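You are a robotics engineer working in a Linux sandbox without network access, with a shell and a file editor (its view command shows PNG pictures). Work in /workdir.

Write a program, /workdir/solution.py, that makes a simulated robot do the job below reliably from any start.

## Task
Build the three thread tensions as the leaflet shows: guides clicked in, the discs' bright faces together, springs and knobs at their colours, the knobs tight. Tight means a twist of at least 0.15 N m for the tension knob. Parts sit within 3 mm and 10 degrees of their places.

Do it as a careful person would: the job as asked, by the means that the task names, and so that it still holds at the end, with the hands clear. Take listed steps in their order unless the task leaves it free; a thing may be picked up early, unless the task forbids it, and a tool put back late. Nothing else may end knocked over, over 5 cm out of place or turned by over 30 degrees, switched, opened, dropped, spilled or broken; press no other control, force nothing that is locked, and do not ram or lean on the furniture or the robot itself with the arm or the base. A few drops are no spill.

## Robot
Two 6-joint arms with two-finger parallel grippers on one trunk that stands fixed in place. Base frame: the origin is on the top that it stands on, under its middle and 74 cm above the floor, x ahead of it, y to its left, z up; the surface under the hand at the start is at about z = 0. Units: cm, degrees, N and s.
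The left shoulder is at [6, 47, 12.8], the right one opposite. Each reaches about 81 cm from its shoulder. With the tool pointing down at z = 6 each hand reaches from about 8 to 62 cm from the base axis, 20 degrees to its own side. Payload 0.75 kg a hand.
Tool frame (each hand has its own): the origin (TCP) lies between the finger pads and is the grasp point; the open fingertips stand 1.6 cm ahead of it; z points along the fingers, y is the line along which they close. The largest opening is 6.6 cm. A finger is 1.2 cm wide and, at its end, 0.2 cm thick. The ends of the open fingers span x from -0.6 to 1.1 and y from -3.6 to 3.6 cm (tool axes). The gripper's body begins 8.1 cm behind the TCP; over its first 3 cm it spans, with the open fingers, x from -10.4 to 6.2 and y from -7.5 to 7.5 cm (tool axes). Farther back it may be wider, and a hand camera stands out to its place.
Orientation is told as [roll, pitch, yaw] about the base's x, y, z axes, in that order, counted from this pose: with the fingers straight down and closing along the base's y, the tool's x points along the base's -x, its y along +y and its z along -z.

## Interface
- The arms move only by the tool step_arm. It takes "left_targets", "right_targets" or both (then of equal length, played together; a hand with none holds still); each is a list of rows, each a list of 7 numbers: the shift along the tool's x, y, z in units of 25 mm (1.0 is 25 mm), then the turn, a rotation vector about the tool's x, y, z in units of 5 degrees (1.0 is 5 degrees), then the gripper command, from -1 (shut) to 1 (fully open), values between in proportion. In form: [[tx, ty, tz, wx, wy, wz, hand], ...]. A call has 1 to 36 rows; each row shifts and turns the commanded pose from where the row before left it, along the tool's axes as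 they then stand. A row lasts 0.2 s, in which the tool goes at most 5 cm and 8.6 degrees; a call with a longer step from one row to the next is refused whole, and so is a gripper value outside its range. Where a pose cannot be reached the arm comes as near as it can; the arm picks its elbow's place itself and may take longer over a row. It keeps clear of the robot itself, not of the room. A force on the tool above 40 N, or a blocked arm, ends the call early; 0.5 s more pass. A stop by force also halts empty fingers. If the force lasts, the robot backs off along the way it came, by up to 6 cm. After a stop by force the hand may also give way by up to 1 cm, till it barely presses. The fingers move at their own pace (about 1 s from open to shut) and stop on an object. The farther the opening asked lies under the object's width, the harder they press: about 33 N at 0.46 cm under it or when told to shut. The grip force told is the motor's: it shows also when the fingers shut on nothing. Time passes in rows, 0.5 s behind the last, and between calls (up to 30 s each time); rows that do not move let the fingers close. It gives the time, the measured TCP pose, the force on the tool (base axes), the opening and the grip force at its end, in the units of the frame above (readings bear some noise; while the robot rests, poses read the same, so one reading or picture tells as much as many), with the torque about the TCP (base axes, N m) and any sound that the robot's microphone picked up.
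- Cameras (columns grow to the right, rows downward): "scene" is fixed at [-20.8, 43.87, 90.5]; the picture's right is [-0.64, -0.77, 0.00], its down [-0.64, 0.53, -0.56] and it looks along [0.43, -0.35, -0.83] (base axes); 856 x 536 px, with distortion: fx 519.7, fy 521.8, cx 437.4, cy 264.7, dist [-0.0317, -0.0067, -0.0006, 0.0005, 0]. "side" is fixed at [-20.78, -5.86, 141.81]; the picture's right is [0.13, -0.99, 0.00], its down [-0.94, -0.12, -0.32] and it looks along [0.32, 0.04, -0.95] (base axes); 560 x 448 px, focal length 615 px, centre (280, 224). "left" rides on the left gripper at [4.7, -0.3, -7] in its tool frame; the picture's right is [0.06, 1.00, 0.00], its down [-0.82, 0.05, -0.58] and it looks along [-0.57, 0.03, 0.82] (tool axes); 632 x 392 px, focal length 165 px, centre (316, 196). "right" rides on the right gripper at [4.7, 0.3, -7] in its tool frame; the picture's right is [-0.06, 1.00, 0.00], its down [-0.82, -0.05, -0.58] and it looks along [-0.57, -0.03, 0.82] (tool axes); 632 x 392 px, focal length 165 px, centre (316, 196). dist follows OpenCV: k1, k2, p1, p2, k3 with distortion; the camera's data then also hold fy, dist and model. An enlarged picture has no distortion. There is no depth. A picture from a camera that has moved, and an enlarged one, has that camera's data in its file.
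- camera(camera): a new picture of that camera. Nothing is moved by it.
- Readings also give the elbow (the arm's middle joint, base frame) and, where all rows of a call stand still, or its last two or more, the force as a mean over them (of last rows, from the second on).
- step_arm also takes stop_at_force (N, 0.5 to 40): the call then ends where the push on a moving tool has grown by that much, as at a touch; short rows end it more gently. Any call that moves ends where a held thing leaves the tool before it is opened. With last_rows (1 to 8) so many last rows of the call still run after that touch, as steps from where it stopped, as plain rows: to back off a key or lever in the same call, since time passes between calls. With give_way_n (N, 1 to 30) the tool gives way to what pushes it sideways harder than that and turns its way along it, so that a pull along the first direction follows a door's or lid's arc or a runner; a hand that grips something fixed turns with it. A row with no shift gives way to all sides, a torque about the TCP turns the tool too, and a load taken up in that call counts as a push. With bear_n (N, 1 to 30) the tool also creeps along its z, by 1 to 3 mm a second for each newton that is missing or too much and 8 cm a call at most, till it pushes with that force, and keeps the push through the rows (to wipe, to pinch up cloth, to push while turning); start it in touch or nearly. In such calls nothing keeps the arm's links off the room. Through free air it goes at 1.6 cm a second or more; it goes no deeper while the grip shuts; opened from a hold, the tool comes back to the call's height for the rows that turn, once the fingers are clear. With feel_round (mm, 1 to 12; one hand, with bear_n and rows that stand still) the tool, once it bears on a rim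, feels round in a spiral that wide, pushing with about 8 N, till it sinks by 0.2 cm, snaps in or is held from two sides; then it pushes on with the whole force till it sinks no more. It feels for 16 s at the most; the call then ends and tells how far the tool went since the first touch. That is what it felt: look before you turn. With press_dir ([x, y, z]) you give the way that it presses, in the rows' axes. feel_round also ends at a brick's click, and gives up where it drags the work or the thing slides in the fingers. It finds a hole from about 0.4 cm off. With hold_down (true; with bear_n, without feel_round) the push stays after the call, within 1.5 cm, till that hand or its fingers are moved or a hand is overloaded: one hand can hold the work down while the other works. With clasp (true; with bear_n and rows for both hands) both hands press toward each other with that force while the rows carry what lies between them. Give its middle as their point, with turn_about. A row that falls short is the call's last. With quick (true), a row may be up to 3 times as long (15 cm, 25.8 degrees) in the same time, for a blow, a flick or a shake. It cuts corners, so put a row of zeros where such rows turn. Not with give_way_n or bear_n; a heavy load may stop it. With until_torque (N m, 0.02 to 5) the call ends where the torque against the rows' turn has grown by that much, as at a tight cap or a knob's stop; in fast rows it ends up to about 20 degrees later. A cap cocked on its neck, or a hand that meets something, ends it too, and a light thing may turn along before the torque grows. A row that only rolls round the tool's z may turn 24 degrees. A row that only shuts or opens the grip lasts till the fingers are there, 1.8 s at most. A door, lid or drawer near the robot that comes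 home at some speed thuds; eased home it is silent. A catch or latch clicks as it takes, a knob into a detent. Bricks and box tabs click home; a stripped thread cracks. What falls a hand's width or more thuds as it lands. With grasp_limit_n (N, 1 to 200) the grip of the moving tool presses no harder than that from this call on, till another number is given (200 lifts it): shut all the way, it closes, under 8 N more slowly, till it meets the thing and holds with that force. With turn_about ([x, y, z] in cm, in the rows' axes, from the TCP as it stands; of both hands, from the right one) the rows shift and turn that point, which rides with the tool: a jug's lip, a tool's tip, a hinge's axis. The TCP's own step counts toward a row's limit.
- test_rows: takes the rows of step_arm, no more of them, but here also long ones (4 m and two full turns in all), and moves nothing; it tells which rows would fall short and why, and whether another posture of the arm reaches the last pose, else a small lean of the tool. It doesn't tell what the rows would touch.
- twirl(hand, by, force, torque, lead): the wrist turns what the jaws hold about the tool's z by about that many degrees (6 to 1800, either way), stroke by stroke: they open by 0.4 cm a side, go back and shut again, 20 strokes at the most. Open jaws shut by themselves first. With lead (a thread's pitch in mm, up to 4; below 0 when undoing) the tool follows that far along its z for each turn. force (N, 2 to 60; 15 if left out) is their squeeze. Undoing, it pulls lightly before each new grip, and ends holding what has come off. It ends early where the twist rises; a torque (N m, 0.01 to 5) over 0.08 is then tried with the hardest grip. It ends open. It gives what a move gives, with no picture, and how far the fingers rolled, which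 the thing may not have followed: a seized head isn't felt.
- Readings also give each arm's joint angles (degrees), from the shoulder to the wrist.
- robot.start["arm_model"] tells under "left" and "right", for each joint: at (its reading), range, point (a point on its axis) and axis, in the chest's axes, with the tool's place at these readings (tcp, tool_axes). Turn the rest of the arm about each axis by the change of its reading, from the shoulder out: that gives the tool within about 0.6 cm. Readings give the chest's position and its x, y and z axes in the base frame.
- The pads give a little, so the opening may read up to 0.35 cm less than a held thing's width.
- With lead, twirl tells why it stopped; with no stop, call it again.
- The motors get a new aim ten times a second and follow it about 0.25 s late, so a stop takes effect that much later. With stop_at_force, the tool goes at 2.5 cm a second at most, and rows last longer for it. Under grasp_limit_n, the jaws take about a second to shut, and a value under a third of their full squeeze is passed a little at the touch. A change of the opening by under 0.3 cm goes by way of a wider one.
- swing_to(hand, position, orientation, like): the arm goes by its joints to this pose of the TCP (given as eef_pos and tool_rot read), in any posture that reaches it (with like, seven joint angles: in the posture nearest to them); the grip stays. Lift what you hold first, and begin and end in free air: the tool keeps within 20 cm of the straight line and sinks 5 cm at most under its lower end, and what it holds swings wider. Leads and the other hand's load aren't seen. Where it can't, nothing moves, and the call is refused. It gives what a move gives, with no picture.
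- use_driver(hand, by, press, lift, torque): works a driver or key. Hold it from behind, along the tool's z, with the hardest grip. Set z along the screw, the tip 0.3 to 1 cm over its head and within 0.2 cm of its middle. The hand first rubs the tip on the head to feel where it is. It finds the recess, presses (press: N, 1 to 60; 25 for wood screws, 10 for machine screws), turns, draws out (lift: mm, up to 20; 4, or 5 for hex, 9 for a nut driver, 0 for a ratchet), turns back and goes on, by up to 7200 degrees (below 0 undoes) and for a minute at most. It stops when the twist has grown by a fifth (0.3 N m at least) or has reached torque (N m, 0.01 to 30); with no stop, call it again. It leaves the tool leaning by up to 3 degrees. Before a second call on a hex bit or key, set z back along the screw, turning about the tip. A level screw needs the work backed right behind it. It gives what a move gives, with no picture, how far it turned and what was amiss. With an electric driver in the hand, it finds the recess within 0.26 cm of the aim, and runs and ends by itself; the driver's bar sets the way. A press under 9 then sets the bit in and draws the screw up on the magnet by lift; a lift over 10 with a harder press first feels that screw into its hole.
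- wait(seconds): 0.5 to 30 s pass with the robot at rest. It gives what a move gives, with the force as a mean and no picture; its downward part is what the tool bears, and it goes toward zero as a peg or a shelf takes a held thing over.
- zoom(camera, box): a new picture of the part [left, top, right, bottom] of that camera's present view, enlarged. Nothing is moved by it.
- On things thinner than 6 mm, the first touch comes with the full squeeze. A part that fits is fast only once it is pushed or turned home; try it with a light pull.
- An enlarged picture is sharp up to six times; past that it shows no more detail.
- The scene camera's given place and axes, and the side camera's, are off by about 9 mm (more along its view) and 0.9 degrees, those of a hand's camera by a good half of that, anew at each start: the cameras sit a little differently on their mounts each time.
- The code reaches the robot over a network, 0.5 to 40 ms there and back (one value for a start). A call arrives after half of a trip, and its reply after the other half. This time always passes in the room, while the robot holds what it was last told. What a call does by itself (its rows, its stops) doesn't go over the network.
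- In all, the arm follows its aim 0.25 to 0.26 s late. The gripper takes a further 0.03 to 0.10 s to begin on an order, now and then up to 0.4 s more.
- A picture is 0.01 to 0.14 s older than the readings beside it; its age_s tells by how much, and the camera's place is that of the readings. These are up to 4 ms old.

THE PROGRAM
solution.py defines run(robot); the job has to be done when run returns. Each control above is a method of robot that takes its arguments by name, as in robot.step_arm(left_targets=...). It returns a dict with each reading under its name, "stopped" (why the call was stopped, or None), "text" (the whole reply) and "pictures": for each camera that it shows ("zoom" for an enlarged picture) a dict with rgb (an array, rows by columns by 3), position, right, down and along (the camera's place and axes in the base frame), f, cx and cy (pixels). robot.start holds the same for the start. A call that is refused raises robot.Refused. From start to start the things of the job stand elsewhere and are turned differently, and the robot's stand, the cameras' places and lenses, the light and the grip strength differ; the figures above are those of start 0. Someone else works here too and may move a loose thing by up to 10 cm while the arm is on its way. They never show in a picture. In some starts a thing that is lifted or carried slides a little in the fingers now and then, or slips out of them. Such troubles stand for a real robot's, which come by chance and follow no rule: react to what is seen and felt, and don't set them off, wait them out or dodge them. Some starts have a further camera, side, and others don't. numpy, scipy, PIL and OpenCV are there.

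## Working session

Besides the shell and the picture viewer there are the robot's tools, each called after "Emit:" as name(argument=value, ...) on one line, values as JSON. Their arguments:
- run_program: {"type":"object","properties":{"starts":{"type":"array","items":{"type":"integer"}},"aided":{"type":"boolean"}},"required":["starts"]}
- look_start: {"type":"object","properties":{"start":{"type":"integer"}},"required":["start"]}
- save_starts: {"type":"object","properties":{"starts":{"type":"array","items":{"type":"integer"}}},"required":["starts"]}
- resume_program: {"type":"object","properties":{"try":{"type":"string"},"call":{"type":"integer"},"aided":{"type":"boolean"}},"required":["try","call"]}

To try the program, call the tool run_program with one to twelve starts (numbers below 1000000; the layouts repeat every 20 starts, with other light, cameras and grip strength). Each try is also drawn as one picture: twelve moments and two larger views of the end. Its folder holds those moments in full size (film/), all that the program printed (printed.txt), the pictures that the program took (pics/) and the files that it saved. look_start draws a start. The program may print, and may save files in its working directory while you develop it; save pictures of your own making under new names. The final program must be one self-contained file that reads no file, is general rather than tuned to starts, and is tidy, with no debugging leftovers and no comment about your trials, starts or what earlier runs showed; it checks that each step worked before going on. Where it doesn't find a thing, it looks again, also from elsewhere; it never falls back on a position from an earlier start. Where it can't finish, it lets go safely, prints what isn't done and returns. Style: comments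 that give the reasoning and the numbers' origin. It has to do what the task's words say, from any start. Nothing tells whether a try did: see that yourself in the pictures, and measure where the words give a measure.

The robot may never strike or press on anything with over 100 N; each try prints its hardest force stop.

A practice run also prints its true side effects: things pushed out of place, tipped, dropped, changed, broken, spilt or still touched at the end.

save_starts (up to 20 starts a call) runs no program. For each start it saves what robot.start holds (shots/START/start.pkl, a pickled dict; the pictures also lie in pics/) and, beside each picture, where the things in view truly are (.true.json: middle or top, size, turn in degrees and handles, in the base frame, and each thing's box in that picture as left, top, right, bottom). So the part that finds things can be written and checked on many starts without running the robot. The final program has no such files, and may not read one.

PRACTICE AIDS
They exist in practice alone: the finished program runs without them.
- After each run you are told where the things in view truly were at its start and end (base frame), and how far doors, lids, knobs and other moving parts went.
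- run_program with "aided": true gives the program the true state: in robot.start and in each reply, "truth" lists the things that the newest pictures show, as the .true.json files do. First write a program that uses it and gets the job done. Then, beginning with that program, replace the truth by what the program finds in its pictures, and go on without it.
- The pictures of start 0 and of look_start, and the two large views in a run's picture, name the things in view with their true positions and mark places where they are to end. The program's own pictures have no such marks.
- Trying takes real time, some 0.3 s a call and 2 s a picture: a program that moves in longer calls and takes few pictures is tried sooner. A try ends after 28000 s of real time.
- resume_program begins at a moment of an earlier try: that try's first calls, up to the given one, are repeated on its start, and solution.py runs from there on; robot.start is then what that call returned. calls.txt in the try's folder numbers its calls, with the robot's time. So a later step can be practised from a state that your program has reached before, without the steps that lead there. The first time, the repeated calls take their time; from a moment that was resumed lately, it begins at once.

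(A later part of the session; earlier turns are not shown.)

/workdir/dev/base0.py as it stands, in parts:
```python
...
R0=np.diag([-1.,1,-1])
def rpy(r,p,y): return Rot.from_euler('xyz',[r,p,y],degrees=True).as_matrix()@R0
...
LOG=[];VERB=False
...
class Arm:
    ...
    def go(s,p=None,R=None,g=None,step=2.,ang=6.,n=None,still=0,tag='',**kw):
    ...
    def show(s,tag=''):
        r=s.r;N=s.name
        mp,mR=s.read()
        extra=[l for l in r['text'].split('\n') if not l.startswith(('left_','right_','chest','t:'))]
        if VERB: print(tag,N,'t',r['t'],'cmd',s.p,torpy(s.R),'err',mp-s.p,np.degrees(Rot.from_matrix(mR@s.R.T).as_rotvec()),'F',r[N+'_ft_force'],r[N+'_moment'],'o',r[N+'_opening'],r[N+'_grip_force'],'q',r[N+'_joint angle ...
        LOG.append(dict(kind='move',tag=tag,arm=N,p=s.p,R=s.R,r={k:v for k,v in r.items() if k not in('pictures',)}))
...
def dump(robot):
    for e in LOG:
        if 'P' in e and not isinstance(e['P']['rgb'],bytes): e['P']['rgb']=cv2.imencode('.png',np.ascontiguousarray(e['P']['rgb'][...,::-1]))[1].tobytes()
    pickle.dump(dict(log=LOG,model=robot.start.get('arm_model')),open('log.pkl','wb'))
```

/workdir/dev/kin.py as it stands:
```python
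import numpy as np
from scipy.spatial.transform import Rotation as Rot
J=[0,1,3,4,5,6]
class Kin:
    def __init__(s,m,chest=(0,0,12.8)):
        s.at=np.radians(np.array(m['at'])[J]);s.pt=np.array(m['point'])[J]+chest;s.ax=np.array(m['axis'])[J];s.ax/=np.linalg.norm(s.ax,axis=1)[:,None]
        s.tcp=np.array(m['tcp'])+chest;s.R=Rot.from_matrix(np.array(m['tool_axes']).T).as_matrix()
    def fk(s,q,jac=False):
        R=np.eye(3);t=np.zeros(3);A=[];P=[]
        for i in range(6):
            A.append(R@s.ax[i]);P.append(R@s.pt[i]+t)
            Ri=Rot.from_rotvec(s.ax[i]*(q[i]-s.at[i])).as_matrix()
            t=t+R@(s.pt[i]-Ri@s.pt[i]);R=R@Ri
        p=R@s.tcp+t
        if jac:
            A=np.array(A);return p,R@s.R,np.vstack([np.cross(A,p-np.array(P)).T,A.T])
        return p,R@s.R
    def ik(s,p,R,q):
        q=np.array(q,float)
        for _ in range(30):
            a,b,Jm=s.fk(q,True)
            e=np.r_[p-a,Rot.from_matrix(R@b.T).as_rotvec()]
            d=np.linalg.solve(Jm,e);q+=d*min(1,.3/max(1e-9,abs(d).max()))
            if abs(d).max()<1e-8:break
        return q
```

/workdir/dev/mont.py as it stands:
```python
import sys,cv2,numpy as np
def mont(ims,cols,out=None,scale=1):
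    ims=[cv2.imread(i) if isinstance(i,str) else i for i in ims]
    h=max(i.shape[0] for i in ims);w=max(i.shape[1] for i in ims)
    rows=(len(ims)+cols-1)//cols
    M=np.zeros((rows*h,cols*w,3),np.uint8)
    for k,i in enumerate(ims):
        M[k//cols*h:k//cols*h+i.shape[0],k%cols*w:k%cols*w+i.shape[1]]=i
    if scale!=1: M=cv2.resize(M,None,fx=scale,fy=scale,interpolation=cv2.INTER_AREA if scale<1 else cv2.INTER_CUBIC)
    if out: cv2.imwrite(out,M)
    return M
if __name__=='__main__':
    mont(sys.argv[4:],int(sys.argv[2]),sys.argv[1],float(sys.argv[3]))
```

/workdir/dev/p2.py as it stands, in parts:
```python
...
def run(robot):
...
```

View /workdir/view/m2.jpg

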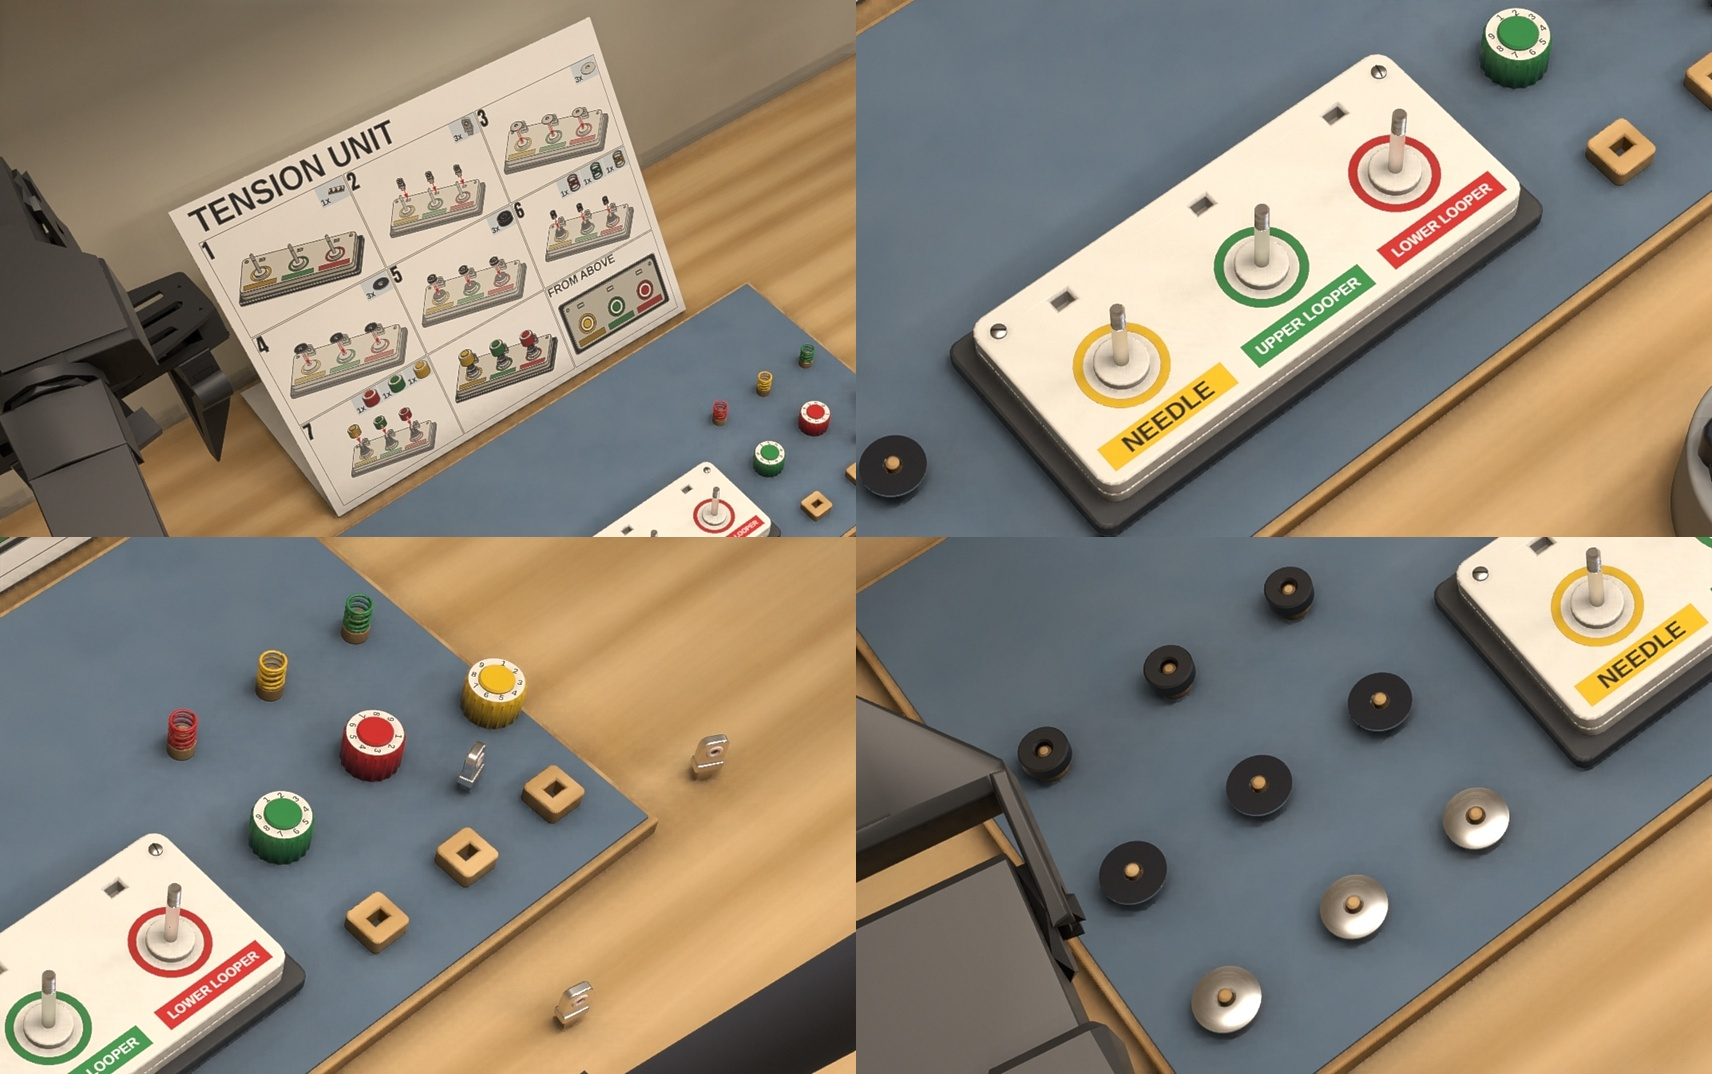

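```bash
cd /workdir; cat > dev/meas0.py <<'E'
import json,numpy as np
from scipy.optimize import least_squares
from scipy.spatial.transform import Rotation as Rot
np.set_printoptions(precision=2,suppress=True)
cam={k:json.load(open(f'runs/003_start0/pics/00{k}_zoom.json')) for k in (6,7,8,9)}
off={6:(0,0),7:(856,0),8:(0,537),9:(856,537)}
def ray(k,u):
    c=cam[k];u=np.array(u)-off[k]
    return np.array([(u[0]-c['cx'])/c['f'],(u[1]-c['cy'])/c['f'],1])
c=cam[7];R=np.array([c['right'],c['down'],c['along']]).T;C=np.array(c['position'])
obs=[(9,(1476,818),(16.5,26.5,2.25)),(9,(1354,906),(16.5,32.3,2.25)),(9,(1226,1000),(16.5,38.1,2.25)),(9,(1380,702),(23,26.5,2.4)),(9,(1259,785),(23,32.3,2.4)),(9,(1133,873),(23,38.1,2.4)),(9,(1289,589),(29.5,26.5,2.9)),(9,(1044,750),(29.5,38.1,2.9)),(8,(281,813),(22.5,-5.5,3.5)),(8,(182,720),(29.5,-5.5,3.6)),(8,(359,605),(29.5,-17.1,3.6))]
def res(x):
    R2=Rot.from_rotvec(x[:3]).as_matrix()@R;o=[]
    for k,u,X in obs:
        d=R2.T@(np.array(X)-C-x[3:]);o+=list((d[:2]/d[2]-ray(k,u)[:2])*2400)
    return np.r_[o,x[3:]/1,x[:3]/.015]
s=least_squares(res,np.zeros(6));print(s.x,s.fun)
R=Rot.from_rotvec(s.x[:3]).as_matrix()@R;C=C+s.x[3:]
def bp(k,u,z):
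    d=R@ray(k,u);return C+d*(z-C[2])/d[2]-[19.5,10.5,0]
for z in (3,3.3,3.6):print(z,bp(7,(1261,267),z))
z=3.3
for n,u in dict(ry=(1121,365),rr=(1394,173),rout=(1170,365),rin=(1160,365),sy=(1062,299),sg=(1202,204),l1=(1097,450),l2=(1217,363),l3=(1238,383),l4=(1117,471),screw=(998,331),pl_far=(1180,180),pl_left=(1040,422),pl_near=(1330,337)).items():print(n,bp(7,u,z))
for zz in (7,7.5,8):print('post',bp(7,(1262,209),zz))
for n,k,u,z in [('holder',7,(1621,146),2.3),('hc',7,(1655,150),2.3),('matnr',8,(647,820),1.3),('matfr',6,(746,286),1.3),('matl',9,(1171,1072),1.3),('foot',7,(1030,445),1.8),('footn',7,(1330,378),1.8)]:print(n,bp(k,u,z))
E
python3 dev/meas0.py
```

```text
[ 0.    0.01 -0.    0.12  0.33 -0.69] [-0.51 -0.11 -0.28  0.34  0.48 -1.22 -0.13  0.25  0.38  0.81  0.63  0.03
 -1.05 -0.56 -0.25  0.22  0.94  0.02  0.16  0.97 -0.4  -0.67  0.12  0.33
 -0.69  0.21  0.57 -0.13]
3 [ 1.14 -0.39  3.  ]
3.3 [ 1.   -0.28  3.3 ]
3.6 [ 0.86 -0.16  3.6 ]
ry [1.02 6.79 3.3 ]
rr [ 1.01 -7.35  3.3 ]
rout [-0.2   5.32  3.3 ]
rin [0.05 5.62 3.3 ]
sy [4.88 6.75 3.3 ]
sg [ 4.84 -0.34  3.3 ]
l1 [-1.34  9.78  3.3 ]
l2 [-1.3   3.85  3.3 ]
l3 [-2.51  3.78  3.3 ]
l4 [-2.53  9.74  3.3 ]
screw [5.31 9.57 3.3 ]
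pl_far [ 6.33 -0.38  3.3 ]
pl_left [ 1.02 10.73  3.3 ]
pl_near [-3.22 -0.31  3.3 ]
post [ 1.25 -0.54  7.  ]
post [ 1.   -0.33  7.5 ]
post [ 0.75 -0.12  8.  ]
holder [ -3.52 -16.02   2.3 ]
hc [ -4.57 -16.98   2.3 ]
matnr [ -7.24 -30.35   1.3 ]
matfr [ 21.92 -30.35   1.3 ]
matl [-3.67 30.7   1.3 ]
foot [ 1.17 11.24  1.8 ]
footn [-4.    0.32  1.8 ]
```

```bash
cd /workdir; cat > dev/vis0.py <<'E'
import numpy as np,cv2,pickle,sys
sys.path.insert(0,'/workdir/dev')
from scipy.spatial.transform import Rotation as Rot
from base0 import rpy,torpy
def rv(v): return cv2.Rodrigues(np.asarray(v,float))[0]
class View:
    def __init__(s,P,O=np.zeros(3)):
        rgb=P['rgb']
        if isinstance(rgb,bytes): rgb=cv2.imdecode(np.frombuffer(rgb,np.uint8),1)[...,::-1]
        s.rgb=np.ascontiguousarray(rgb).astype(np.float32)
        s.C=np.array(P['position'])-O;s.R=Rot.from_matrix(np.array([P['right'],P['down'],P['along']]).T).as_matrix()
        s.C0,s.R0=s.C.copy(),s.R.copy()
        s.f=P['f'];s.c=np.array([P['cx'],P['cy']])-.5
    def proj(s,X):
        d=(X-s.C)@s.R;return s.c+s.f*d[...,:2]/np.maximum(d[...,2:],1e-3)
    def ray(s,u):
        u=np.asarray(u,float);d=np.concatenate([(u-s.c)/s.f,np.ones(u.shape[:-1]+(1,))],-1)@s.R.T;return d/np.linalg.norm(d,axis=-1,keepdims=True)
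    def plane(s,u,z):
        d=s.ray(u);return s.C+d*(z-s.C[2])/d[...,2:]
    def sample(s,u):
        u=u.astype(np.float32);return cv2.remap(s.rgb,u[...,0],u[...,1],cv2.INTER_LINEAR,borderValue=(0,0,0))
def chroma(c):
    c=np.asarray(c,float);t=c.sum(-1)+15
    return np.stack([(c[...,0]-c[...,1])/t,((c[...,0]+c[...,1])/2-c[...,2])/t],-1)
COL=dict(red=(205,55,52),green=(62,150,78),yellow=(235,190,52),white=(230,226,214),mat=(95,120,140),wood=(205,155,95))
def find(v,X,T,N,ci,co,rad):
    u=v.proj(X);t=v.proj(X+.01*T)-u;t/=np.linalg.norm(t,axis=1,keepdims=True)+1e-12
    n=np.c_[-t[:,1],t[:,0]];n*=np.sign(((v.proj(X+.01*N)-u)*n).sum(1))[:,None]
    w=2 if v.f<200 else 3
    s=np.arange(-rad-w,rad+w+1)
    pr=v.sample(u[:,None]+s[None,:,None]*n[:,None]);ch=chroma(pr)
    d=ci-co;dd=(d*d).sum(1)[:,None]
    cost=(((ch[:,:-2*w]-ci[:,None])**2).sum(2)+((ch[:,2*w:]-co[:,None])**2).sum(2))/dd
    lum=pr.max(2);cost+=(np.minimum(lum[:,:-2*w],lum[:,2*w:])<60)*9
    g=np.linalg.norm(pr[:,w+1:len(s)-w+1]-pr[:,w-1:-w-1],axis=2)
    sc=np.where(cost<.3,g,0)*(1-.5*(s[w:-w]/(rad+1))**2)
    k=sc.argmax(1);i=np.arange(len(k));ok=(sc[i,k]>8)&((X-v.C)@v.R[:,2]>2)
    seg=pr[i[:,None],k[:,None]+np.arange(2*w+1)]
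    D=seg[:,0]-seg[:,-1];fr=((seg-seg[:,-1:])*D[:,None]).sum(2)/((D*D).sum(1)[:,None]+1e-6)
    off=s[k]+fr.sum(1)-.5
    return ok,u+off[:,None]*n,n
PAR=dict(zp=4.0,px=.67,sp=7.,ro=1.9,ri=1.52,l0=-2.3,l1=-3.5,lw=3.,m0=-7.2,m1=21.9,my=30.5,mz=1.3,hw=1.1,hz=2.3)
def model(p,C):
    E=[]
    def line(a,b,N,n,ci,co,m=.08):
        a,b=np.array(a,float),np.array(b,float)
        for t in np.linspace(m,1-m,n):E.append(np.r_[a+(b-a)*t,(b-a)/np.linalg.norm(b-a),N,chroma(COL[ci]),chroma(COL[co])])
    for k,c in((1,'yellow'),(0,'green'),(-1,'red')):
        o=np.array([p['px'],k*p['sp'],p['zp']])
        for a in np.arange(24)*np.pi/12:
            e=np.array([np.cos(a),np.sin(a),0]);t=np.array([-e[1],e[0],0])
            E.append(np.r_[o+e*p['ro'],t,e,chroma(COL[c]),chroma(COL['white'])]);E.append(np.r_[o+e*p['ri'],t,-e,chroma(COL[c]),chroma(COL['white'])])
        w=p['lw']
        line(o+[p['l0'],-w,0],o+[p['l0'],w,0],[1,0,0],14,c,'white',.03);line(o+[p['l1'],-w,0],o+[p['l1'],w,0],[-1,0,0],14,c,'white',.03)
        for sg in(1,-1):line(o+[p['l0'],sg*w,0],o+[p['l1'],sg*w,0],[0,sg,0],4,c,'white',.2)
    y,z=p['my'],p['mz']
    line([p['m0'],-y,z],[p['m0'],y,z],[-1,0,0],60,'mat','wood',.02);line([p['m1'],-y,z],[p['m1'],y,z],[1,0,0],60,'mat','wood',.02)
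    for sg in(1,-1):line([p['m0'],sg*y,z],[p['m1'],sg*y,z],[0,sg,0],30,'mat','wood',.03)
    for hy in(-16,-21.8,-27.6):
        o=np.array([-3.5,hy,0])
        for N in np.array([[1,0,0],[-1,0,0],[0,1,0],[0,-1,0.]]):
            t=np.array([-N[1],N[0],0]);m=o+N*p['hw']+[0,0,p['hz'] if (C-o)@N<1.1 else 1.3]
            line(m-t*.6,m+t*.6,N,4,'wood','mat',0)
    return np.array(E)
def track(v,p,rads=(24,16,10,6,3,3)):
    for rad in rads:
        E=model(p,v.C);X=E[:,:3]
        ok,u,n=find(v,X,E[:,3:6],E[:,6:9],E[:,9:11],E[:,11:13],rad)
        X,u,n=X[ok],u[ok],n[ok]
        for it in range(6):
            r=((v.proj(X)-u)*n).sum(1)
            d=(X-v.C)@v.R;g=(v.f/d[:,2:]*np.c_[n,-(n*d[:,:2]).sum(1)/d[:,2]])@v.R.T
            J=np.c_[-g,np.cross(g,X-v.C)]
            w=1/(1+(r/max(.4,rad/6))**2)
            H=J.T@(J*w[:,None])+np.diag([1,1,1,100,100,100.])
            x=-np.linalg.solve(H,J.T@(w*r));v.C=v.C+x[:3];v.R=rv(x[3:])@v.R
    v.obs=(ok,u,n);v.Cm=v.C.copy();v.r=r
    return (abs(r)<1).sum()
def load(run):
    D=pickle.load(open(f'/workdir/runs/{run}/log.pkl','rb'));O=np.array([19.5,10.5,0]);V=[]
    for e in D['log']:
        if e['kind']=='O':O=e['O']
        if e['kind']=='pic':
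            v=View(e['P'],O);v.e=e;v.run=run;v.O=O;V.append(v)
    return D,V
def draw(v,X,k=2,col=(255,0,255),im=None):
    if im is None: im=cv2.resize(v.rgb[...,::-1].astype(np.uint8),None,fx=k,fy=k,interpolation=cv2.INTER_CUBIC)
    for u in (v.proj(X)+.5)*k-.5:
        if abs(u).max()<5000:cv2.circle(im,(int(round(u[0])),int(round(u[1]))),1,col,-1)
    return im
E
cat > dev/ba.py <<'E'
from vis0 import *
from mont import mont
V=[]
for run in('004_start0','005_start3','005_start18'):V+=load(run)[1]
p=dict(PAR);U=[]
for v in V:
    if v.f<200:
        best=None
        for d in([0,0,0],[4,0,0],[-4,0,0],[0,4,0],[0,-4,0]):
            v.C,v.R=v.C0,rv(np.radians(d))@v.R0;n=track(v,p)
            if best is None or n>best[0]:best=(n,v.C,v.R)
        v.C,v.R=best[1:];last=v;n=best[0]
    else:
        v.C,v.R=last.C,last.R;v.wide=last
        if v.f>700:continue
        n=track(v,p,(8,4,3))
    if n>110:U.append(v)
print(len(U),len(V))
keys=[k for k in p if k!='mz']
for it in range(7):
    A=np.zeros((len(keys),)*2);b=np.zeros(len(keys));rs=[]
    for v in U:
        track(v,p,(6,3) if it<4 else (3,));ok,u,n=v.obs
        X=model(p,v.Cm)[ok,:3];r=((v.proj(X)-u)*n).sum(1);rs+=list(r)
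        d=(X-v.C)@v.R;g=(v.f/d[:,2:]*np.c_[n,-(n*d[:,:2]).sum(1)/d[:,2]])@v.R.T
        Jc=np.c_[-g,np.cross(g,X-v.C)]
        Jp=np.array([((model({**p,k:p[k]+.01},v.Cm)[ok,:3]-X)/.01*g).sum(1) for k in keys]).T
        w=(1/(1+(r/(1 if it<3 else .3))**2))[:,None]
        Q=Jp-Jc@np.linalg.solve(Jc.T@(w*Jc),Jc.T@(w*Jp));A+=Q.T@(w*Q);b+=Q.T@(w[:,0]*r)
    x=-np.linalg.solve(A+np.eye(len(keys)),b)
    for k,d in zip(keys,x):p[k]+=d
    print(np.median(np.abs(rs)),{k:round(float(x),3) for k,x in p.items()})
for v in V:
    if v.f<200:v.n=track(v,p,(8,4,3))
    else:
        v.C,v.R=v.wide.C,v.wide.R
        v.n=track(v,p,(4,3)) if v in U else 0
    if v.n and v.run!='005_start18':print(v.run[4:],v.e['arm'][0],int(v.f),v.n,np.round(v.C-v.C0,2),np.round(np.degrees(Rot.from_matrix(v.R@v.R0.T).as_rotvec()),2))
pickle.dump((p,[(v.C,v.R) for v in V]),open('/workdir/dev/ba.pkl','wb'))
E
cd dev; time python3 ba.py | sed 's/  */ /g'
```

```text
62 106
0.22701966008102725 {'zp': 3.976, 'px': 0.699, 'sp': 6.996, 'ro': 1.885, 'ri': 1.504, 'l0': -2.311, 'l1': -3.487, 'lw': 2.986, 'm0': -7.113, 'm1': 22.062, 'my': 30.576, 'mz': 1.3, 'hw': 1.053, 'hz': 2.344}
0.13604837942511813 {'zp': 3.97, 'px': 0.699, 'sp': 6.994, 'ro': 1.884, 'ri': 1.504, 'l0': -2.311, 'l1': -3.486, 'lw': 2.984, 'm0': -7.104, 'm1': 22.078, 'my': 30.587, 'mz': 1.3, 'hw': 1.048, 'hz': 2.345}
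0.13105698716100653 {'zp': 3.969, 'px': 0.699, 'sp': 6.993, 'ro': 1.884, 'ri': 1.504, 'l0': -2.311, 'l1': -3.486, 'lw': 2.984, 'm0': -7.102, 'm1': 22.089, 'my': 30.591, 'mz': 1.3, 'hw': 1.047, 'hz': 2.346}
0.13119306794425184 {'zp': 3.971, 'px': 0.698, 'sp': 6.993, 'ro': 1.884, 'ri': 1.503, 'l0': -2.31, 'l1': -3.487, 'lw': 2.984, 'm0': -7.101, 'm1': 22.09, 'my': 30.594, 'mz': 1.3, 'hw': 1.048, 'hz': 2.345}
0.13002652882187765 {'zp': 3.971, 'px': 0.698, 'sp': 6.993, 'ro': 1.884, 'ri': 1.503, 'l0': -2.31, 'l1': -3.487, 'lw': 2.984, 'm0': -7.099, 'm1': 22.091, 'my': 30.596, 'mz': 1.3, 'hw': 1.048, 'hz': 2.344}
0.12922315995856554 {'zp': 3.971, 'px': 0.698, 'sp': 6.993, 'ro': 1.884, 'ri': 1.503, 'l0': -2.31, 'l1': -3.487, 'lw': 2.984, 'm0': -7.099, 'm1': 22.092, 'my': 30.597, 'mz': 1.3, 'hw': 1.049, 'hz': 2.344}
0.12920287399841837 {'zp': 3.971, 'px': 0.699, 'sp': 6.993, 'ro': 1.884, 'ri': 1.503, 'l0': -2.31, 'l1': -3.487, 'lw': 2.984, 'm0': -7.098, 'm1': 22.089, 'my': 30.596, 'mz': 1.3, 'hw': 1.049, 'hz': 2.343}
start0 r 164 380 [-0.26 -0.15 0.22] [0.04 1.72 2.83]
start0 r 164 365 [-0.26 -0.13 0.24] [0.03 1.63 2.63]
start0 r 164 353 [-0.27 -0.13 0.24] [0.06 1.68 2.6 ]
start0 r 164 349 [-0.26 -0.11 0.23] [0.07 1.68 2.59]
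start0 r 164 361 [-0.26 -0.11 0.22] [0.06 1.69 2.59]
start0 r 164 352 [-0.27 -0.12 0.22] [0.08 1.72 2.59]
start0 r 164 357 [-0.28 -0.12 0.22] [0.08 1.72 2.59]
start0 r 164 241 [-0.22 -0.31 0.2 ] [-0.25 1.58 2.65]
start0 r 164 288 [-0.07 -0.45 0.18] [-0.35 1.4 2.63]
start0 r 164 300 [ 0.12 -0.48 0.14] [-0.3 1.07 2.64]
start0 r 164 259 [ 0.33 -0.38 0.09] [-0.04 0.64 2.62]
start0 r 164 293 [ 0.44 -0.11 0.04] [0.42 0.59 2.64]
start0 r 164 371 [-0.28 -0.11 0.24] [-0.02 1.71 2.65]
start3 r 164 228 [-0.39 0.11 -0.59] [ 0.2 -3.07 2.53]
start3 r 164 188 [-0.36 0.02 -0.6 ] [ 0.3 -2.85 2.94]
start3 r 164 142 [-0.06 -0.09 -0.51] [ 0.44 -2.32 3.03]
start3 r 164 168 [ 0.09 0.1 -0.31] [ 0.02 -2.22 2.89]
start3 r 164 187 [-0.18 -0.09 -0.44] [-0.18 -2.81 2.66]
start3 r 164 212 [-0.15 -0.12 -0.36] [-0.02 -2.58 2.95]
start3 r 164 205 [ 0.14 -0.09 -0.21] [-0.24 -1.95 2.97]
start3 r 164 115 [ 0.35 0.13 -0.11] [-0.56 -1.69 2.95]
start3 r 164 88 [-0.35 0.09 -0.42] [-1.33 -2.6 2.63]
start3 r 164 78 [-0.37 0.12 -0.41] [-1.35 -2.44 2.98]
start3 r 164 131 [-0.23 -0.14 -0.3 ] [-0.87 -2.2 3. ]
start3 r 164 219 [-0. -0.13 -0.16] [-0.9 -1.8 3.04]
start3 r 164 361 [-0.55 0.34 -0.63] [-0.56 -3.15 2.29]
start3 r 412 185 [-0.6 0.33 -0.65] [-0.55 -3.34 2.27]
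start3 r 164 255 [-0.16 0.02 -0.34] [-0.2 -2.27 2.26]
start3 r 412 163 [-0.16 0.02 -0.35] [-0.19 -2.31 2.31]
start3 r 164 201 [ 0.13 0.4 -0.16] [-1.09 -2.04 2.23]
start3 r 412 156 [ 0.16 0.39 -0.19] [-1.04 -1.92 2.26]
start3 r 164 156 [-0.23 -0.03 -0.23] [-0.93 -2.21 2.79]
start3 r 164 137 [-0.13 -0.1 -0.28] [-0.59 -2.19 2.88]
start3 r 164 188 [-0.43 0.16 -0.52] [-0.61 -2.88 3.04]
start3 l 164 352 [ 0.26 0.24 -0.05] [ 0.77 -0.26 -3.86]
start3 l 412 158 [ 0.22 0.24 -0.07] [ 0.78 -0.45 -3.87]
start3 l 164 293 [ 0.25 -0.08 -0.01] [ 0.17 0.01 -3.87]
start3 l 412 168 [ 0.24 -0.06 -0.05] [ 0.07 0. -3.84]
start3 l 164 172 [-0.11 -0.06 -0.07] [ 0.3 0.5 -3.91]
start3 l 412 145 [-0.08 -0.03 -0.1 ] [ 0.21 0.64 -3.86]
start3 l 164 157 [ 0.23 -0.02 -0.08] [ 0.13 -0.07 -3.88]
start3 l 164 146 [ 0.23 -0.11 -0.08] [ 0.05 0.14 -3.89]
start3 l 164 107 [ 0.32 0.21 -0.1 ] [ 0.77 -0.09 -3.96]
real	1m42.383s
user	1m41.837s
sys	0m0.648s
```

```bash
cd /workdir; cat > dev/p3.py <<'E'
def run(robot):
    A=Arm(robot,'right');L=Arm(robot,'left')
    K=Kin(robot.start['arm_model']['right'])
    q=np.radians(np.array(robot.start['right_joint angles'])[J])
    t0=time.time()
    A.go([22,-5,15],rpy(0,0,0))
    for i in range(6):
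        A.r=robot.wait(seconds=1);A.show('wait')
    for i in range(8):A.go(tag='zero')
    q0=K.ik(A.p,A.R,q)
    # all joints at once, different amplitudes
    for amp in ([1.2,2,0,0,0,0],[0,0,2,2.5,0,0],[0,0,0,0,2,2.5]):
        amp=np.radians(amp)
        for s in np.r_[np.arange(1,11),np.arange(9,-11,-1),np.arange(-9,1)]/10:
            A.go(*K.fk(q0+amp*s),tag='stair')
        for i in range(3):A.go(tag='zero')
    # pulses
    for amp in ([1,1.5,0,0,0,0],[0,0,1.5,1.5,0,0]):
      for s in (.3,.5,.7,.9,-.3,-.5,-.7,-.9):
        p0,R0_=K.fk(q0);p1,R1=K.fk(q0+np.radians(amp)*s)
        rows=A.rows(p1,R1)+[[0]*6+[1]]*2;A.p,A.R=p1,R1;rows+=A.rows(p0,R0_);A.p,A.R=p0,R0_
        A.r=robot.step_arm(right_targets=rows);A.show('pulse')
    print(time.time()-t0,len(LOG))
    dump(robot)
E
cat dev/base0.py dev/kin.py dev/p3.py > solution.py
cat > dev/plot.py <<'E'
import numpy as np,cv2
def plot(series,out,W=1400,H=170):
    ims=[]
    for name,ys in series:
        im=np.full((H,W,3),255,np.uint8);lo=min(np.min(y) for y in ys);hi=max(np.max(y) for y in ys)+1e-9
        st=10**np.floor(np.log10((hi-lo)/2));st*=5 if (hi-lo)/st>12 else 1
        for g in np.arange(np.ceil(lo/st)*st,hi,st):
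            Y=int(H-8-(g-lo)/(hi-lo)*(H-16));cv2.line(im,(0,Y),(W,Y),(215,215,215));cv2.putText(im,'%.2g'%round(g,6),(0,Y),0,.4,(0,0,0))
        for y,c in zip(ys,[(0,0,255),(255,0,0),(0,150,0),(0,0,0)]):
            P=np.c_[40+np.arange(len(y))*(W-50)/len(y),H-8-(np.array(y)-lo)/(hi-lo)*(H-16)].astype(np.int32)
            cv2.polylines(im,[P],False,c,1,cv2.LINE_AA)
            for p in P:cv2.circle(im,tuple(map(int,p)),2,c,-1)
        cv2.putText(im,name,(50,14),0,.5,(0,0,0));im[-1]=0;ims.append(im)
    cv2.imwrite(out,np.vstack(ims))
E
```

```text
(no output)
```

Emit:
run_program(starts=[0], aided=true)

```text
start 0: the program ran to its end; ended at 137 s after 160 calls; force stops 0; side effects: none; picture: runs/006_start0/film.png
truly, at the start (base frame, cm): tension disc middle [16.5, 26.5, 2.3], turned -90.0 degrees; tension disc middle [23.0, 26.5, 2.3], turned -90.0 degrees; spring seat middle [29.5, 26.5, 2.5], turned -90.0 degrees; tension spring middle [29.5, -11.3, 2.9], turned -90.0 degrees; tension disc middle [16.5, 32.3, 2.3], turned -90.0 degrees; tension disc middle [23.0, 32.3, 2.3], turned -90.0 degrees; spring seat middle [29.5, 32.3, 2.5], turned -90.0 degrees; tension spring middle [29.5, -17.1, 2.9], turned -90.0 degrees; tension disc middle [16.5, 38.1, 2.3], turned -90.0 degrees; tension disc middle [23.0, 38.1, 2.3], turned -90.0 degrees; spring seat middle [29.5, 38.1, 2.5], turned -90.0 degrees; tension spring middle [29.5, -5.5, 2.9], turned -90.0 degrees; tension knob middle [21.9, -19.0, 2.4], turned -153.0 degrees; thread guide middle [7.3, -9.4, 1.5], turned -102.0 degrees; tension knob middle [22.5, -5.5, 2.4], turned -90.0 degrees; thread guide middle [19.1, -14.6, 2.8], turned -72.0 degrees
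truly, at the end (base frame, cm): tension disc middle [16.5, 26.5, 2.3], turned -90.0 degrees; tension disc middle [23.0, 26.5, 2.3], turned -90.0 degrees; spring seat middle [29.5, 26.5, 2.5], turned -90.0 degrees; tension spring middle [29.5, -11.3, 2.9], turned -90.0 degrees; tension disc middle [16.5, 32.3, 2.3], turned -90.0 degrees; tension disc middle [23.0, 32.3, 2.3], turned -90.0 degrees; spring seat middle [29.5, 32.3, 2.5], turned -90.0 degrees; tension spring middle [29.5, -17.1, 2.9], turned -90.0 degrees; tension disc middle [16.5, 38.1, 2.3], turned -90.0 degrees; tension disc middle [23.0, 38.1, 2.3], turned -90.0 degrees; spring seat middle [29.5, 38.1, 2.5], turned -90.0 degrees; tension spring middle [29.5, -5.5, 2.9], turned -90.0 degrees; tension knob middle [21.9, -19.0, 2.4], turned -153.0 degrees; thread guide middle [7.3, -9.4, 1.5], turned -102.0 degrees; tension knob middle [22.5, -5.5, 2.4], turned -90.0 degrees; thread guide middle [19.1, -14.6, 2.8], turned -72.0 degrees
135.23311853408813 160
```

```bash
cd /workdir; python3 - <<'E'
import sys;sys.path.insert(0,'dev')
from base0 import *
from kin import *
from plot import plot
D=pickle.load(open('runs/006_start0/log.pkl','rb'))
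K=Kin(D['model']['right']);QM=[];QC=[]
for e in D['log']:
    r=e['r'];q=np.radians(np.array(r['right_joint angles'])[J])
    QM.append(K.ik(np.array(r['right_eef_pos']),rpy(*r['right_tool_rot']),q));QC.append(K.ik(e['p'],e['R'],q))
QM=np.degrees(QM);QC=np.degrees(QC);print(QC[0]);QM-=QC[0];QC=QC-QC[0]
plot([(str(j),[QC[:,j],QM[:,j],QM[:,j]-QC[:,j]]) for j in range(6)],'view/p.png',H=200)
E
```

```text
[69.13 18.69 79.62  0.04 81.71 69.09]
```

View /workdir/view/p.png

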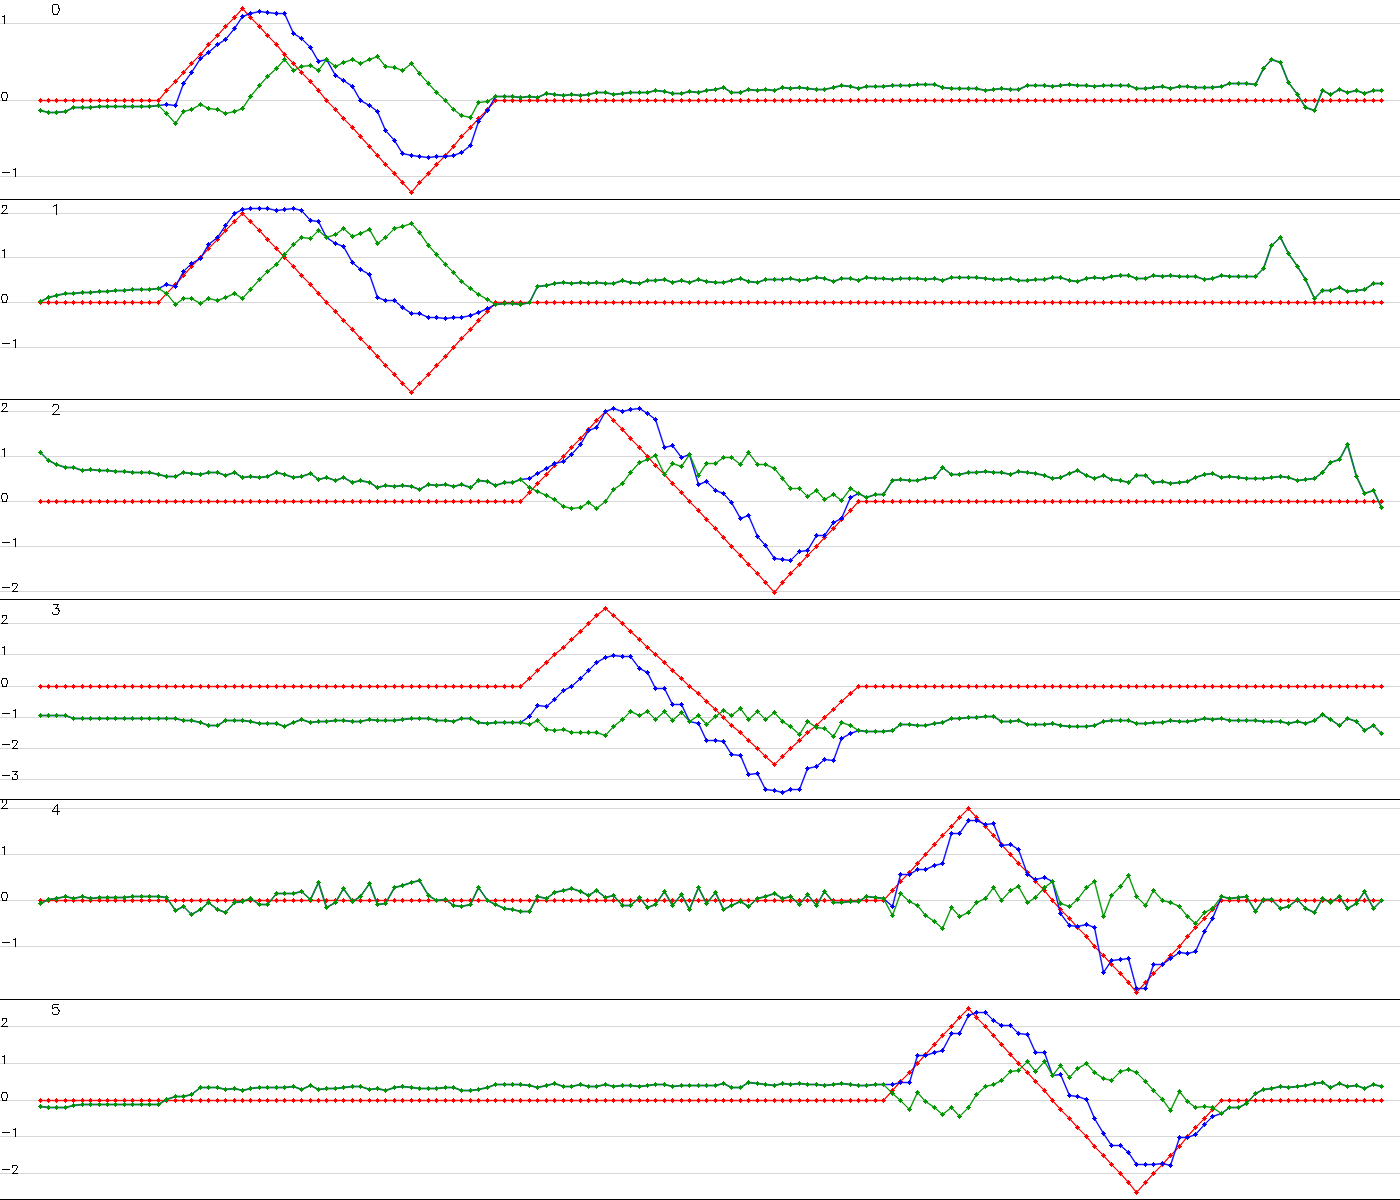

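```bash
cd /workdir; python3 - <<'E'
import sys;sys.path.insert(0,'dev')
from base0 import *
from kin import *
from plot import plot
for run,arm in(('006_start0','right'),('004_start0','right'),('005_start3','right'),('005_start18','right'),('005_start18','left')):
  D=pickle.load(open(f'runs/{run}/log.pkl','rb'))
  K=Kin(D['model'][arm]);E=[];T=[];G=[]
  for e in D['log']:
    if e['kind']!='move' or e['arm']!=arm:continue
    r=e['r'];q=np.radians(np.array(r[arm+'_joint angles'])[J])
    qm=K.ik(np.array(r[arm+'_eef_pos']),rpy(*r[arm+'_tool_rot']),q);E.append(np.degrees(K.ik(e['p'],e['R'],q)-qm))
    Jm=K.fk(qm,True)[2];T.append(Jm.T@np.r_[np.array(r[arm+'_ft_force'])/100,r[arm+'_moment']]);G.append(qm)
  E=np.array(E);T=np.array(T);G=np.array(G)
  print(run,arm,len(E))
  S=[]
  for j in range(6):
    A=np.c_[T[:,j],np.ones(len(T))];x=np.linalg.lstsq(A,E[:,j],rcond=None)[0]
    print('  ',j,'deg/Nm %.2f off %.2f res %.2f sdE %.2f'%(x[0],x[1],(E[:,j]-A@x).std(),E[:,j].std()),'tau',np.percentile(T[:,j],[5,95]))
    S.append((str(j),[E[:,j],A@x]))
  if run=='006_start0':plot(S,'view/p.png',H=130,W=1200)
E
cat > dev/cal0.py <<'E'
from vis0 import *
from kin import *
from scipy.optimize import least_squares
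np.set_printoptions(precision=2,suppress=True,linewidth=200)
p,poses=pickle.load(open('/workdir/dev/ba.pkl','rb'));i=0
for run in('004_start0','005_start3','005_start18'):
    D,V=load(run)
    for v in V:v.C,v.R=poses[i];i+=1
    for arm in('right','left'):
        W=[v for v in V if v.e['arm']==arm and v.f<200]
        if not W:continue
        K=Kin(D['model'][arm])
        for v in W:
            r=v.e['r'];tp,tR=np.array(r[arm+'_eef_pos']),rpy(*r[arm+'_tool_rot'])
            v.q=K.ik(tp,tR,np.radians(np.array(r[arm+'_joint angles'])[J]));v.mc=tR.T@(v.C0-tp);v.mR=tR.T@v.R0
            v.g=K.fk(v.q,True)[2][2]/50
        print(run,arm,np.mean([v.mc for v in W],0),np.std([v.mc for v in W],0))
        def res(x,pr=True):
            o=[]
            for v in W:
                tp,tR=K.fk(v.q+np.radians(x[:6]-v.g*np.r_[0,x[12:14],0,0,0]))
                o+=[np.r_[(tp+tR@(v.mc+x[6:9])-v.C)/.03,np.degrees(Rot.from_matrix(tR@rv(np.radians(x[9:12]))@v.mR@v.R.T).as_rotvec())/.1]]
            return np.r_[np.ravel(o),x/np.r_[[2]*6,[.4]*3,[.5]*3,1,1]] if pr else np.array(o)*([.03]*3+[.1]*3)
        s=least_squares(res,np.zeros(14),loss='soft_l1');print('  ',s.x,'\n   res',res(s.x,False).std(0))
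E
cd dev; python3 cal0.py
```

```text
006_start0 right 160
   0 deg/Nm -0.31 off -0.15 res 0.15 sdE 0.17 tau [-0.5   0.29]
   1 deg/Nm -0.33 off -0.52 res 0.34 sdE 0.40 tau [-0.87  1.13]
   2 deg/Nm -0.14 off -0.47 res 0.19 sdE 0.25 tau [-1.52  2.17]
   3 deg/Nm -0.37 off 1.13 res 0.15 sdE 0.16 tau [-0.27  0.17]
   4 deg/Nm -0.08 off 0.02 res 0.18 sdE 0.19 tau [-0.97  1.28]
   5 deg/Nm -3.02 off -0.35 res 0.20 sdE 0.29 tau [-0.11  0.09]
004_start0 right 52
   0 deg/Nm -0.06 off -0.07 res 0.18 sdE 0.18 tau [-0.54  0.35]
   1 deg/Nm 0.14 off -1.15 res 0.62 sdE 0.63 tau [-0.86  1.36]
   2 deg/Nm -0.08 off -0.26 res 0.30 sdE 0.34 tau [-2.79  3.09]
   3 deg/Nm -0.16 off 1.05 res 0.21 sdE 0.21 tau [-0.31  0.11]
   4 deg/Nm -0.04 off -0.00 res 0.20 sdE 0.21 tau [-2.28  2.41]
   5 deg/Nm -3.71 off -0.28 res 0.17 sdE 0.29 tau [-0.11  0.1 ]
005_start3 right 40
   0 deg/Nm -0.43 off -0.10 res 0.18 sdE 0.21 tau [-0.37  0.49]
   1 deg/Nm -0.38 off 0.13 res 0.43 sdE 0.50 tau [-0.92  1.05]
   2 deg/Nm -0.29 off -0.06 res 0.27 sdE 0.49 tau [-2.27  1.49]
   3 deg/Nm -0.07 off 0.30 res 0.51 sdE 0.51 tau [-0.25  0.2 ]
   4 deg/Nm 0.06 off 0.01 res 0.29 sdE 0.30 tau [-1.43  0.76]
   5 deg/Nm -2.86 off -0.23 res 0.37 sdE 0.40 tau [-0.09  0.09]
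005_start18 right 31
   0 deg/Nm -0.33 off 0.08 res 0.17 sdE 0.19 tau [-0.28  0.29]
   1 deg/Nm -0.25 off 0.12 res 0.34 sdE 0.38 tau [-0.83  1.07]
   2 deg/Nm -0.27 off -0.11 res 0.23 sdE 0.45 tau [-2.05  2.13]
   3 deg/Nm -0.92 off 0.24 res 0.37 sdE 0.39 tau [-0.2   0.16]
   4 deg/Nm -0.02 off -0.04 res 0.23 sdE 0.23 tau [-1.18  1.09]
   5 deg/Nm -3.50 off -0.11 res 0.35 sdE 0.41 tau [-0.09  0.07]
005_start18 left 13
   0 deg/Nm -0.83 off -0.08 res 0.25 sdE 0.34 tau [-0.42  0.39]
   1 deg/Nm -0.12 off -0.49 res 0.42 sdE 0.43 tau [-1.07  1.08]
   2 deg/Nm -0.14 off 0.23 res 0.25 sdE 0.36 tau [-2.51  2.92]
   3 deg/Nm -0.85 off 0.24 res 0.24 sdE 0.27 tau [-0.25  0.19]
   4 deg/Nm -0.01 off -0.31 res 0.24 sdE 0.24 tau [-1.88  2.02]
   5 deg/Nm -4.41 off -0.10 res 0.20 sdE 0.42 tau [-0.1   0.12]
004_start0 right [18.75 -1.35 -6.66] [11.95 12.16  0.18]
   [ 0.23  1.29 -1.19  1.11 -0.08 -1.97  0.34  0.18 -0.47  0.19  0.54 -0.51  0.18 -0.26] 
   res [0.01 0.01 0.01 0.02 0.04 0.03]
005_start3 right [13.17 14.49 -7.08] [15.27  9.74  0.08]
   [ 0.99 -1.38 -0.35 -2.69  0.55  3.02  0.35 -0.12 -0.1  -0.15 -0.6  -3.62  0.83  0.45] 
   res [0.05 0.09 0.07 0.13 0.1  0.07]
005_start3 left [ 10.61 -12.75  -7.08] [16.89 11.07  0.08]
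   [-0.13  0.29 -0.47 -0.1   1.03 -0.09 -0.2   0.15  0.42 -0.2  -0.39  3.9  -0.41  0.01] 
   res [0.03 0.01 0.04 0.05 0.05 0.03]
005_start18 right [ 7.02 16.98 -7.06] [16.18  8.62  0.06]
   [-0.43  0.01  0.8   1.93 -1.   -1.49 -0.07  0.16  0.07 -0.28 -0.3   2.69  0.18 -0.55] 
   res [0.05 0.05 0.08 0.09 0.21 0.06]
005_start18 left [ 13.22 -11.56  -7.08] [16.46 12.38  0.07]
   [ 0.69 -1.46 -0.47 -3.29  1.17  3.08 -0.41  0.65  1.28 -0.68 -0.27  1.83  0.15  0.69] 
   res [0.16 0.16 0.11 0.07 0.31 0.08]
```

View /workdir/view/p.png

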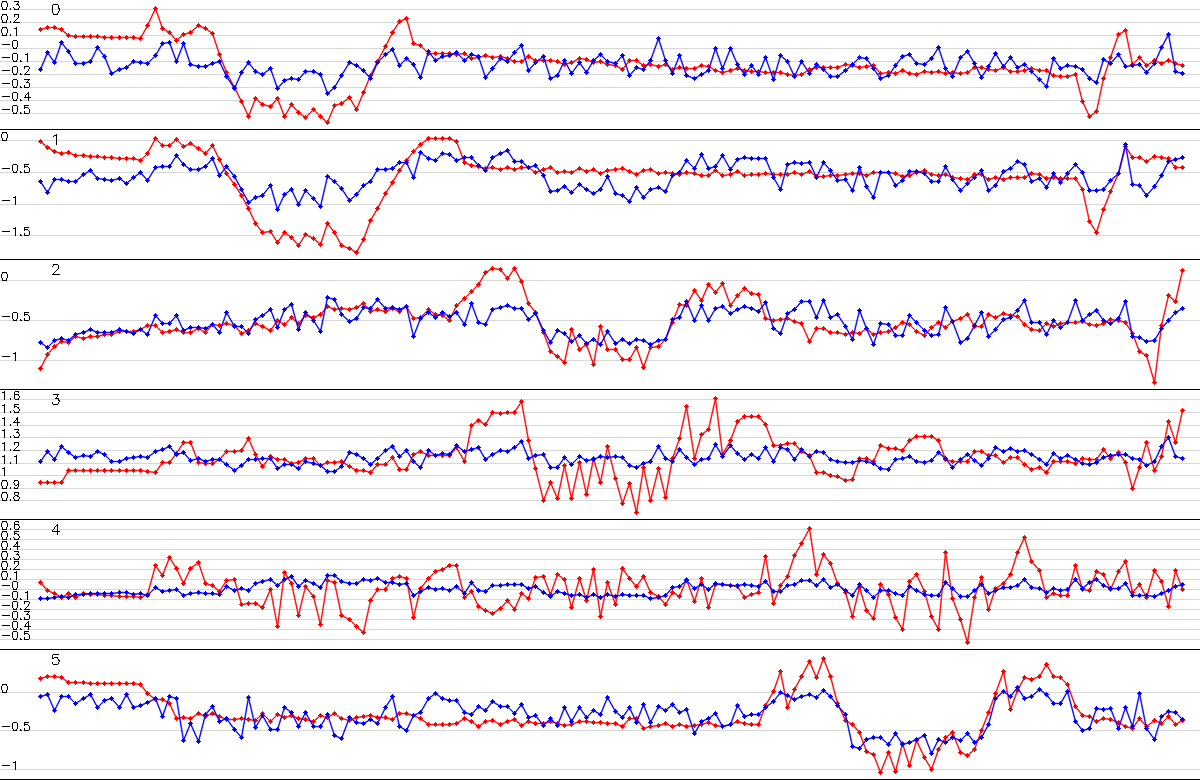

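```bash
cd /workdir/dev; sed -i 's/tR.T@(v.C0-tp)/tR.T@(v.C0+v.O-tp)/; s/-v.C)\/.03/-v.C-v.O)\/.03/' cal0.py; python3 cal0.py; cd ..; python3 - <<'E'
import cv2,sys;sys.path.insert(0,'dev')
from mont import mont
import numpy as np
d='runs/004_start0/pics/'
ims=[]
for n in('049','053','056','059','063'):
    im=cv2.imread(d+n+'_zoom.png');im=(255*(im/255.)**.5).astype(np.uint8);ims.append(im[140:])
im=cv2.imread(d+'055_right.png');ims.append((255*(im/255.)**.5).astype(np.uint8)[140:])
mont(ims,2,'view/m1.jpg',1.2)
E
```

```text
004_start0 right [ 4.72  0.27 -7.01] [0.01 0.02 0.01]
   [-0.39 -0.04  0.14  1.09  0.27 -2.97  0.34  0.21  0.06  0.19  0.54 -0.14 -0.19 -0.17] 
   res [0.01 0.01 0.01 0.02 0.04 0.02]
005_start3 right [ 4.73  0.29 -7.02] [0.02 0.02 0.01]
   [ 1.26 -0.06  0.51 -2.78 -0.53 -0.21  0.32  0.2   0.26 -0.18 -0.59 -0.03  0.48 -1.21] 
   res [0.12 0.05 0.05 0.11 0.1  0.07]
005_start3 left [ 4.69 -0.25 -7.04] [0.04 0.03 0.03]
   [-0.13  0.26 -0.41 -0.11  0.88 -3.84 -0.22 -0.15  0.23 -0.21 -0.4   0.14 -0.27  0.09] 
   res [0.03 0.01 0.01 0.03 0.05 0.03]
005_start18 right [ 4.73  0.28 -7.01] [0.02 0.01 0.01]
   [-0.52 -0.72 -0.26  1.95 -0.02  1.06 -0.04 -0.04 -0.09 -0.26 -0.26  0.06  0.46  0.66] 
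   res [0.05 0.04 0.03 0.09 0.21 0.06]
005_start18 left [ 4.75 -0.31 -7.03] [0.04 0.03 0.02]
   [ 1.14  1.03  0.47 -3.38 -1.32  1.74 -0.45  0.46  0.6  -0.65 -0.28 -0.12 -0.35 -0.13] 
   res [0.16 0.19 0.05 0.08 0.36 0.08]
```

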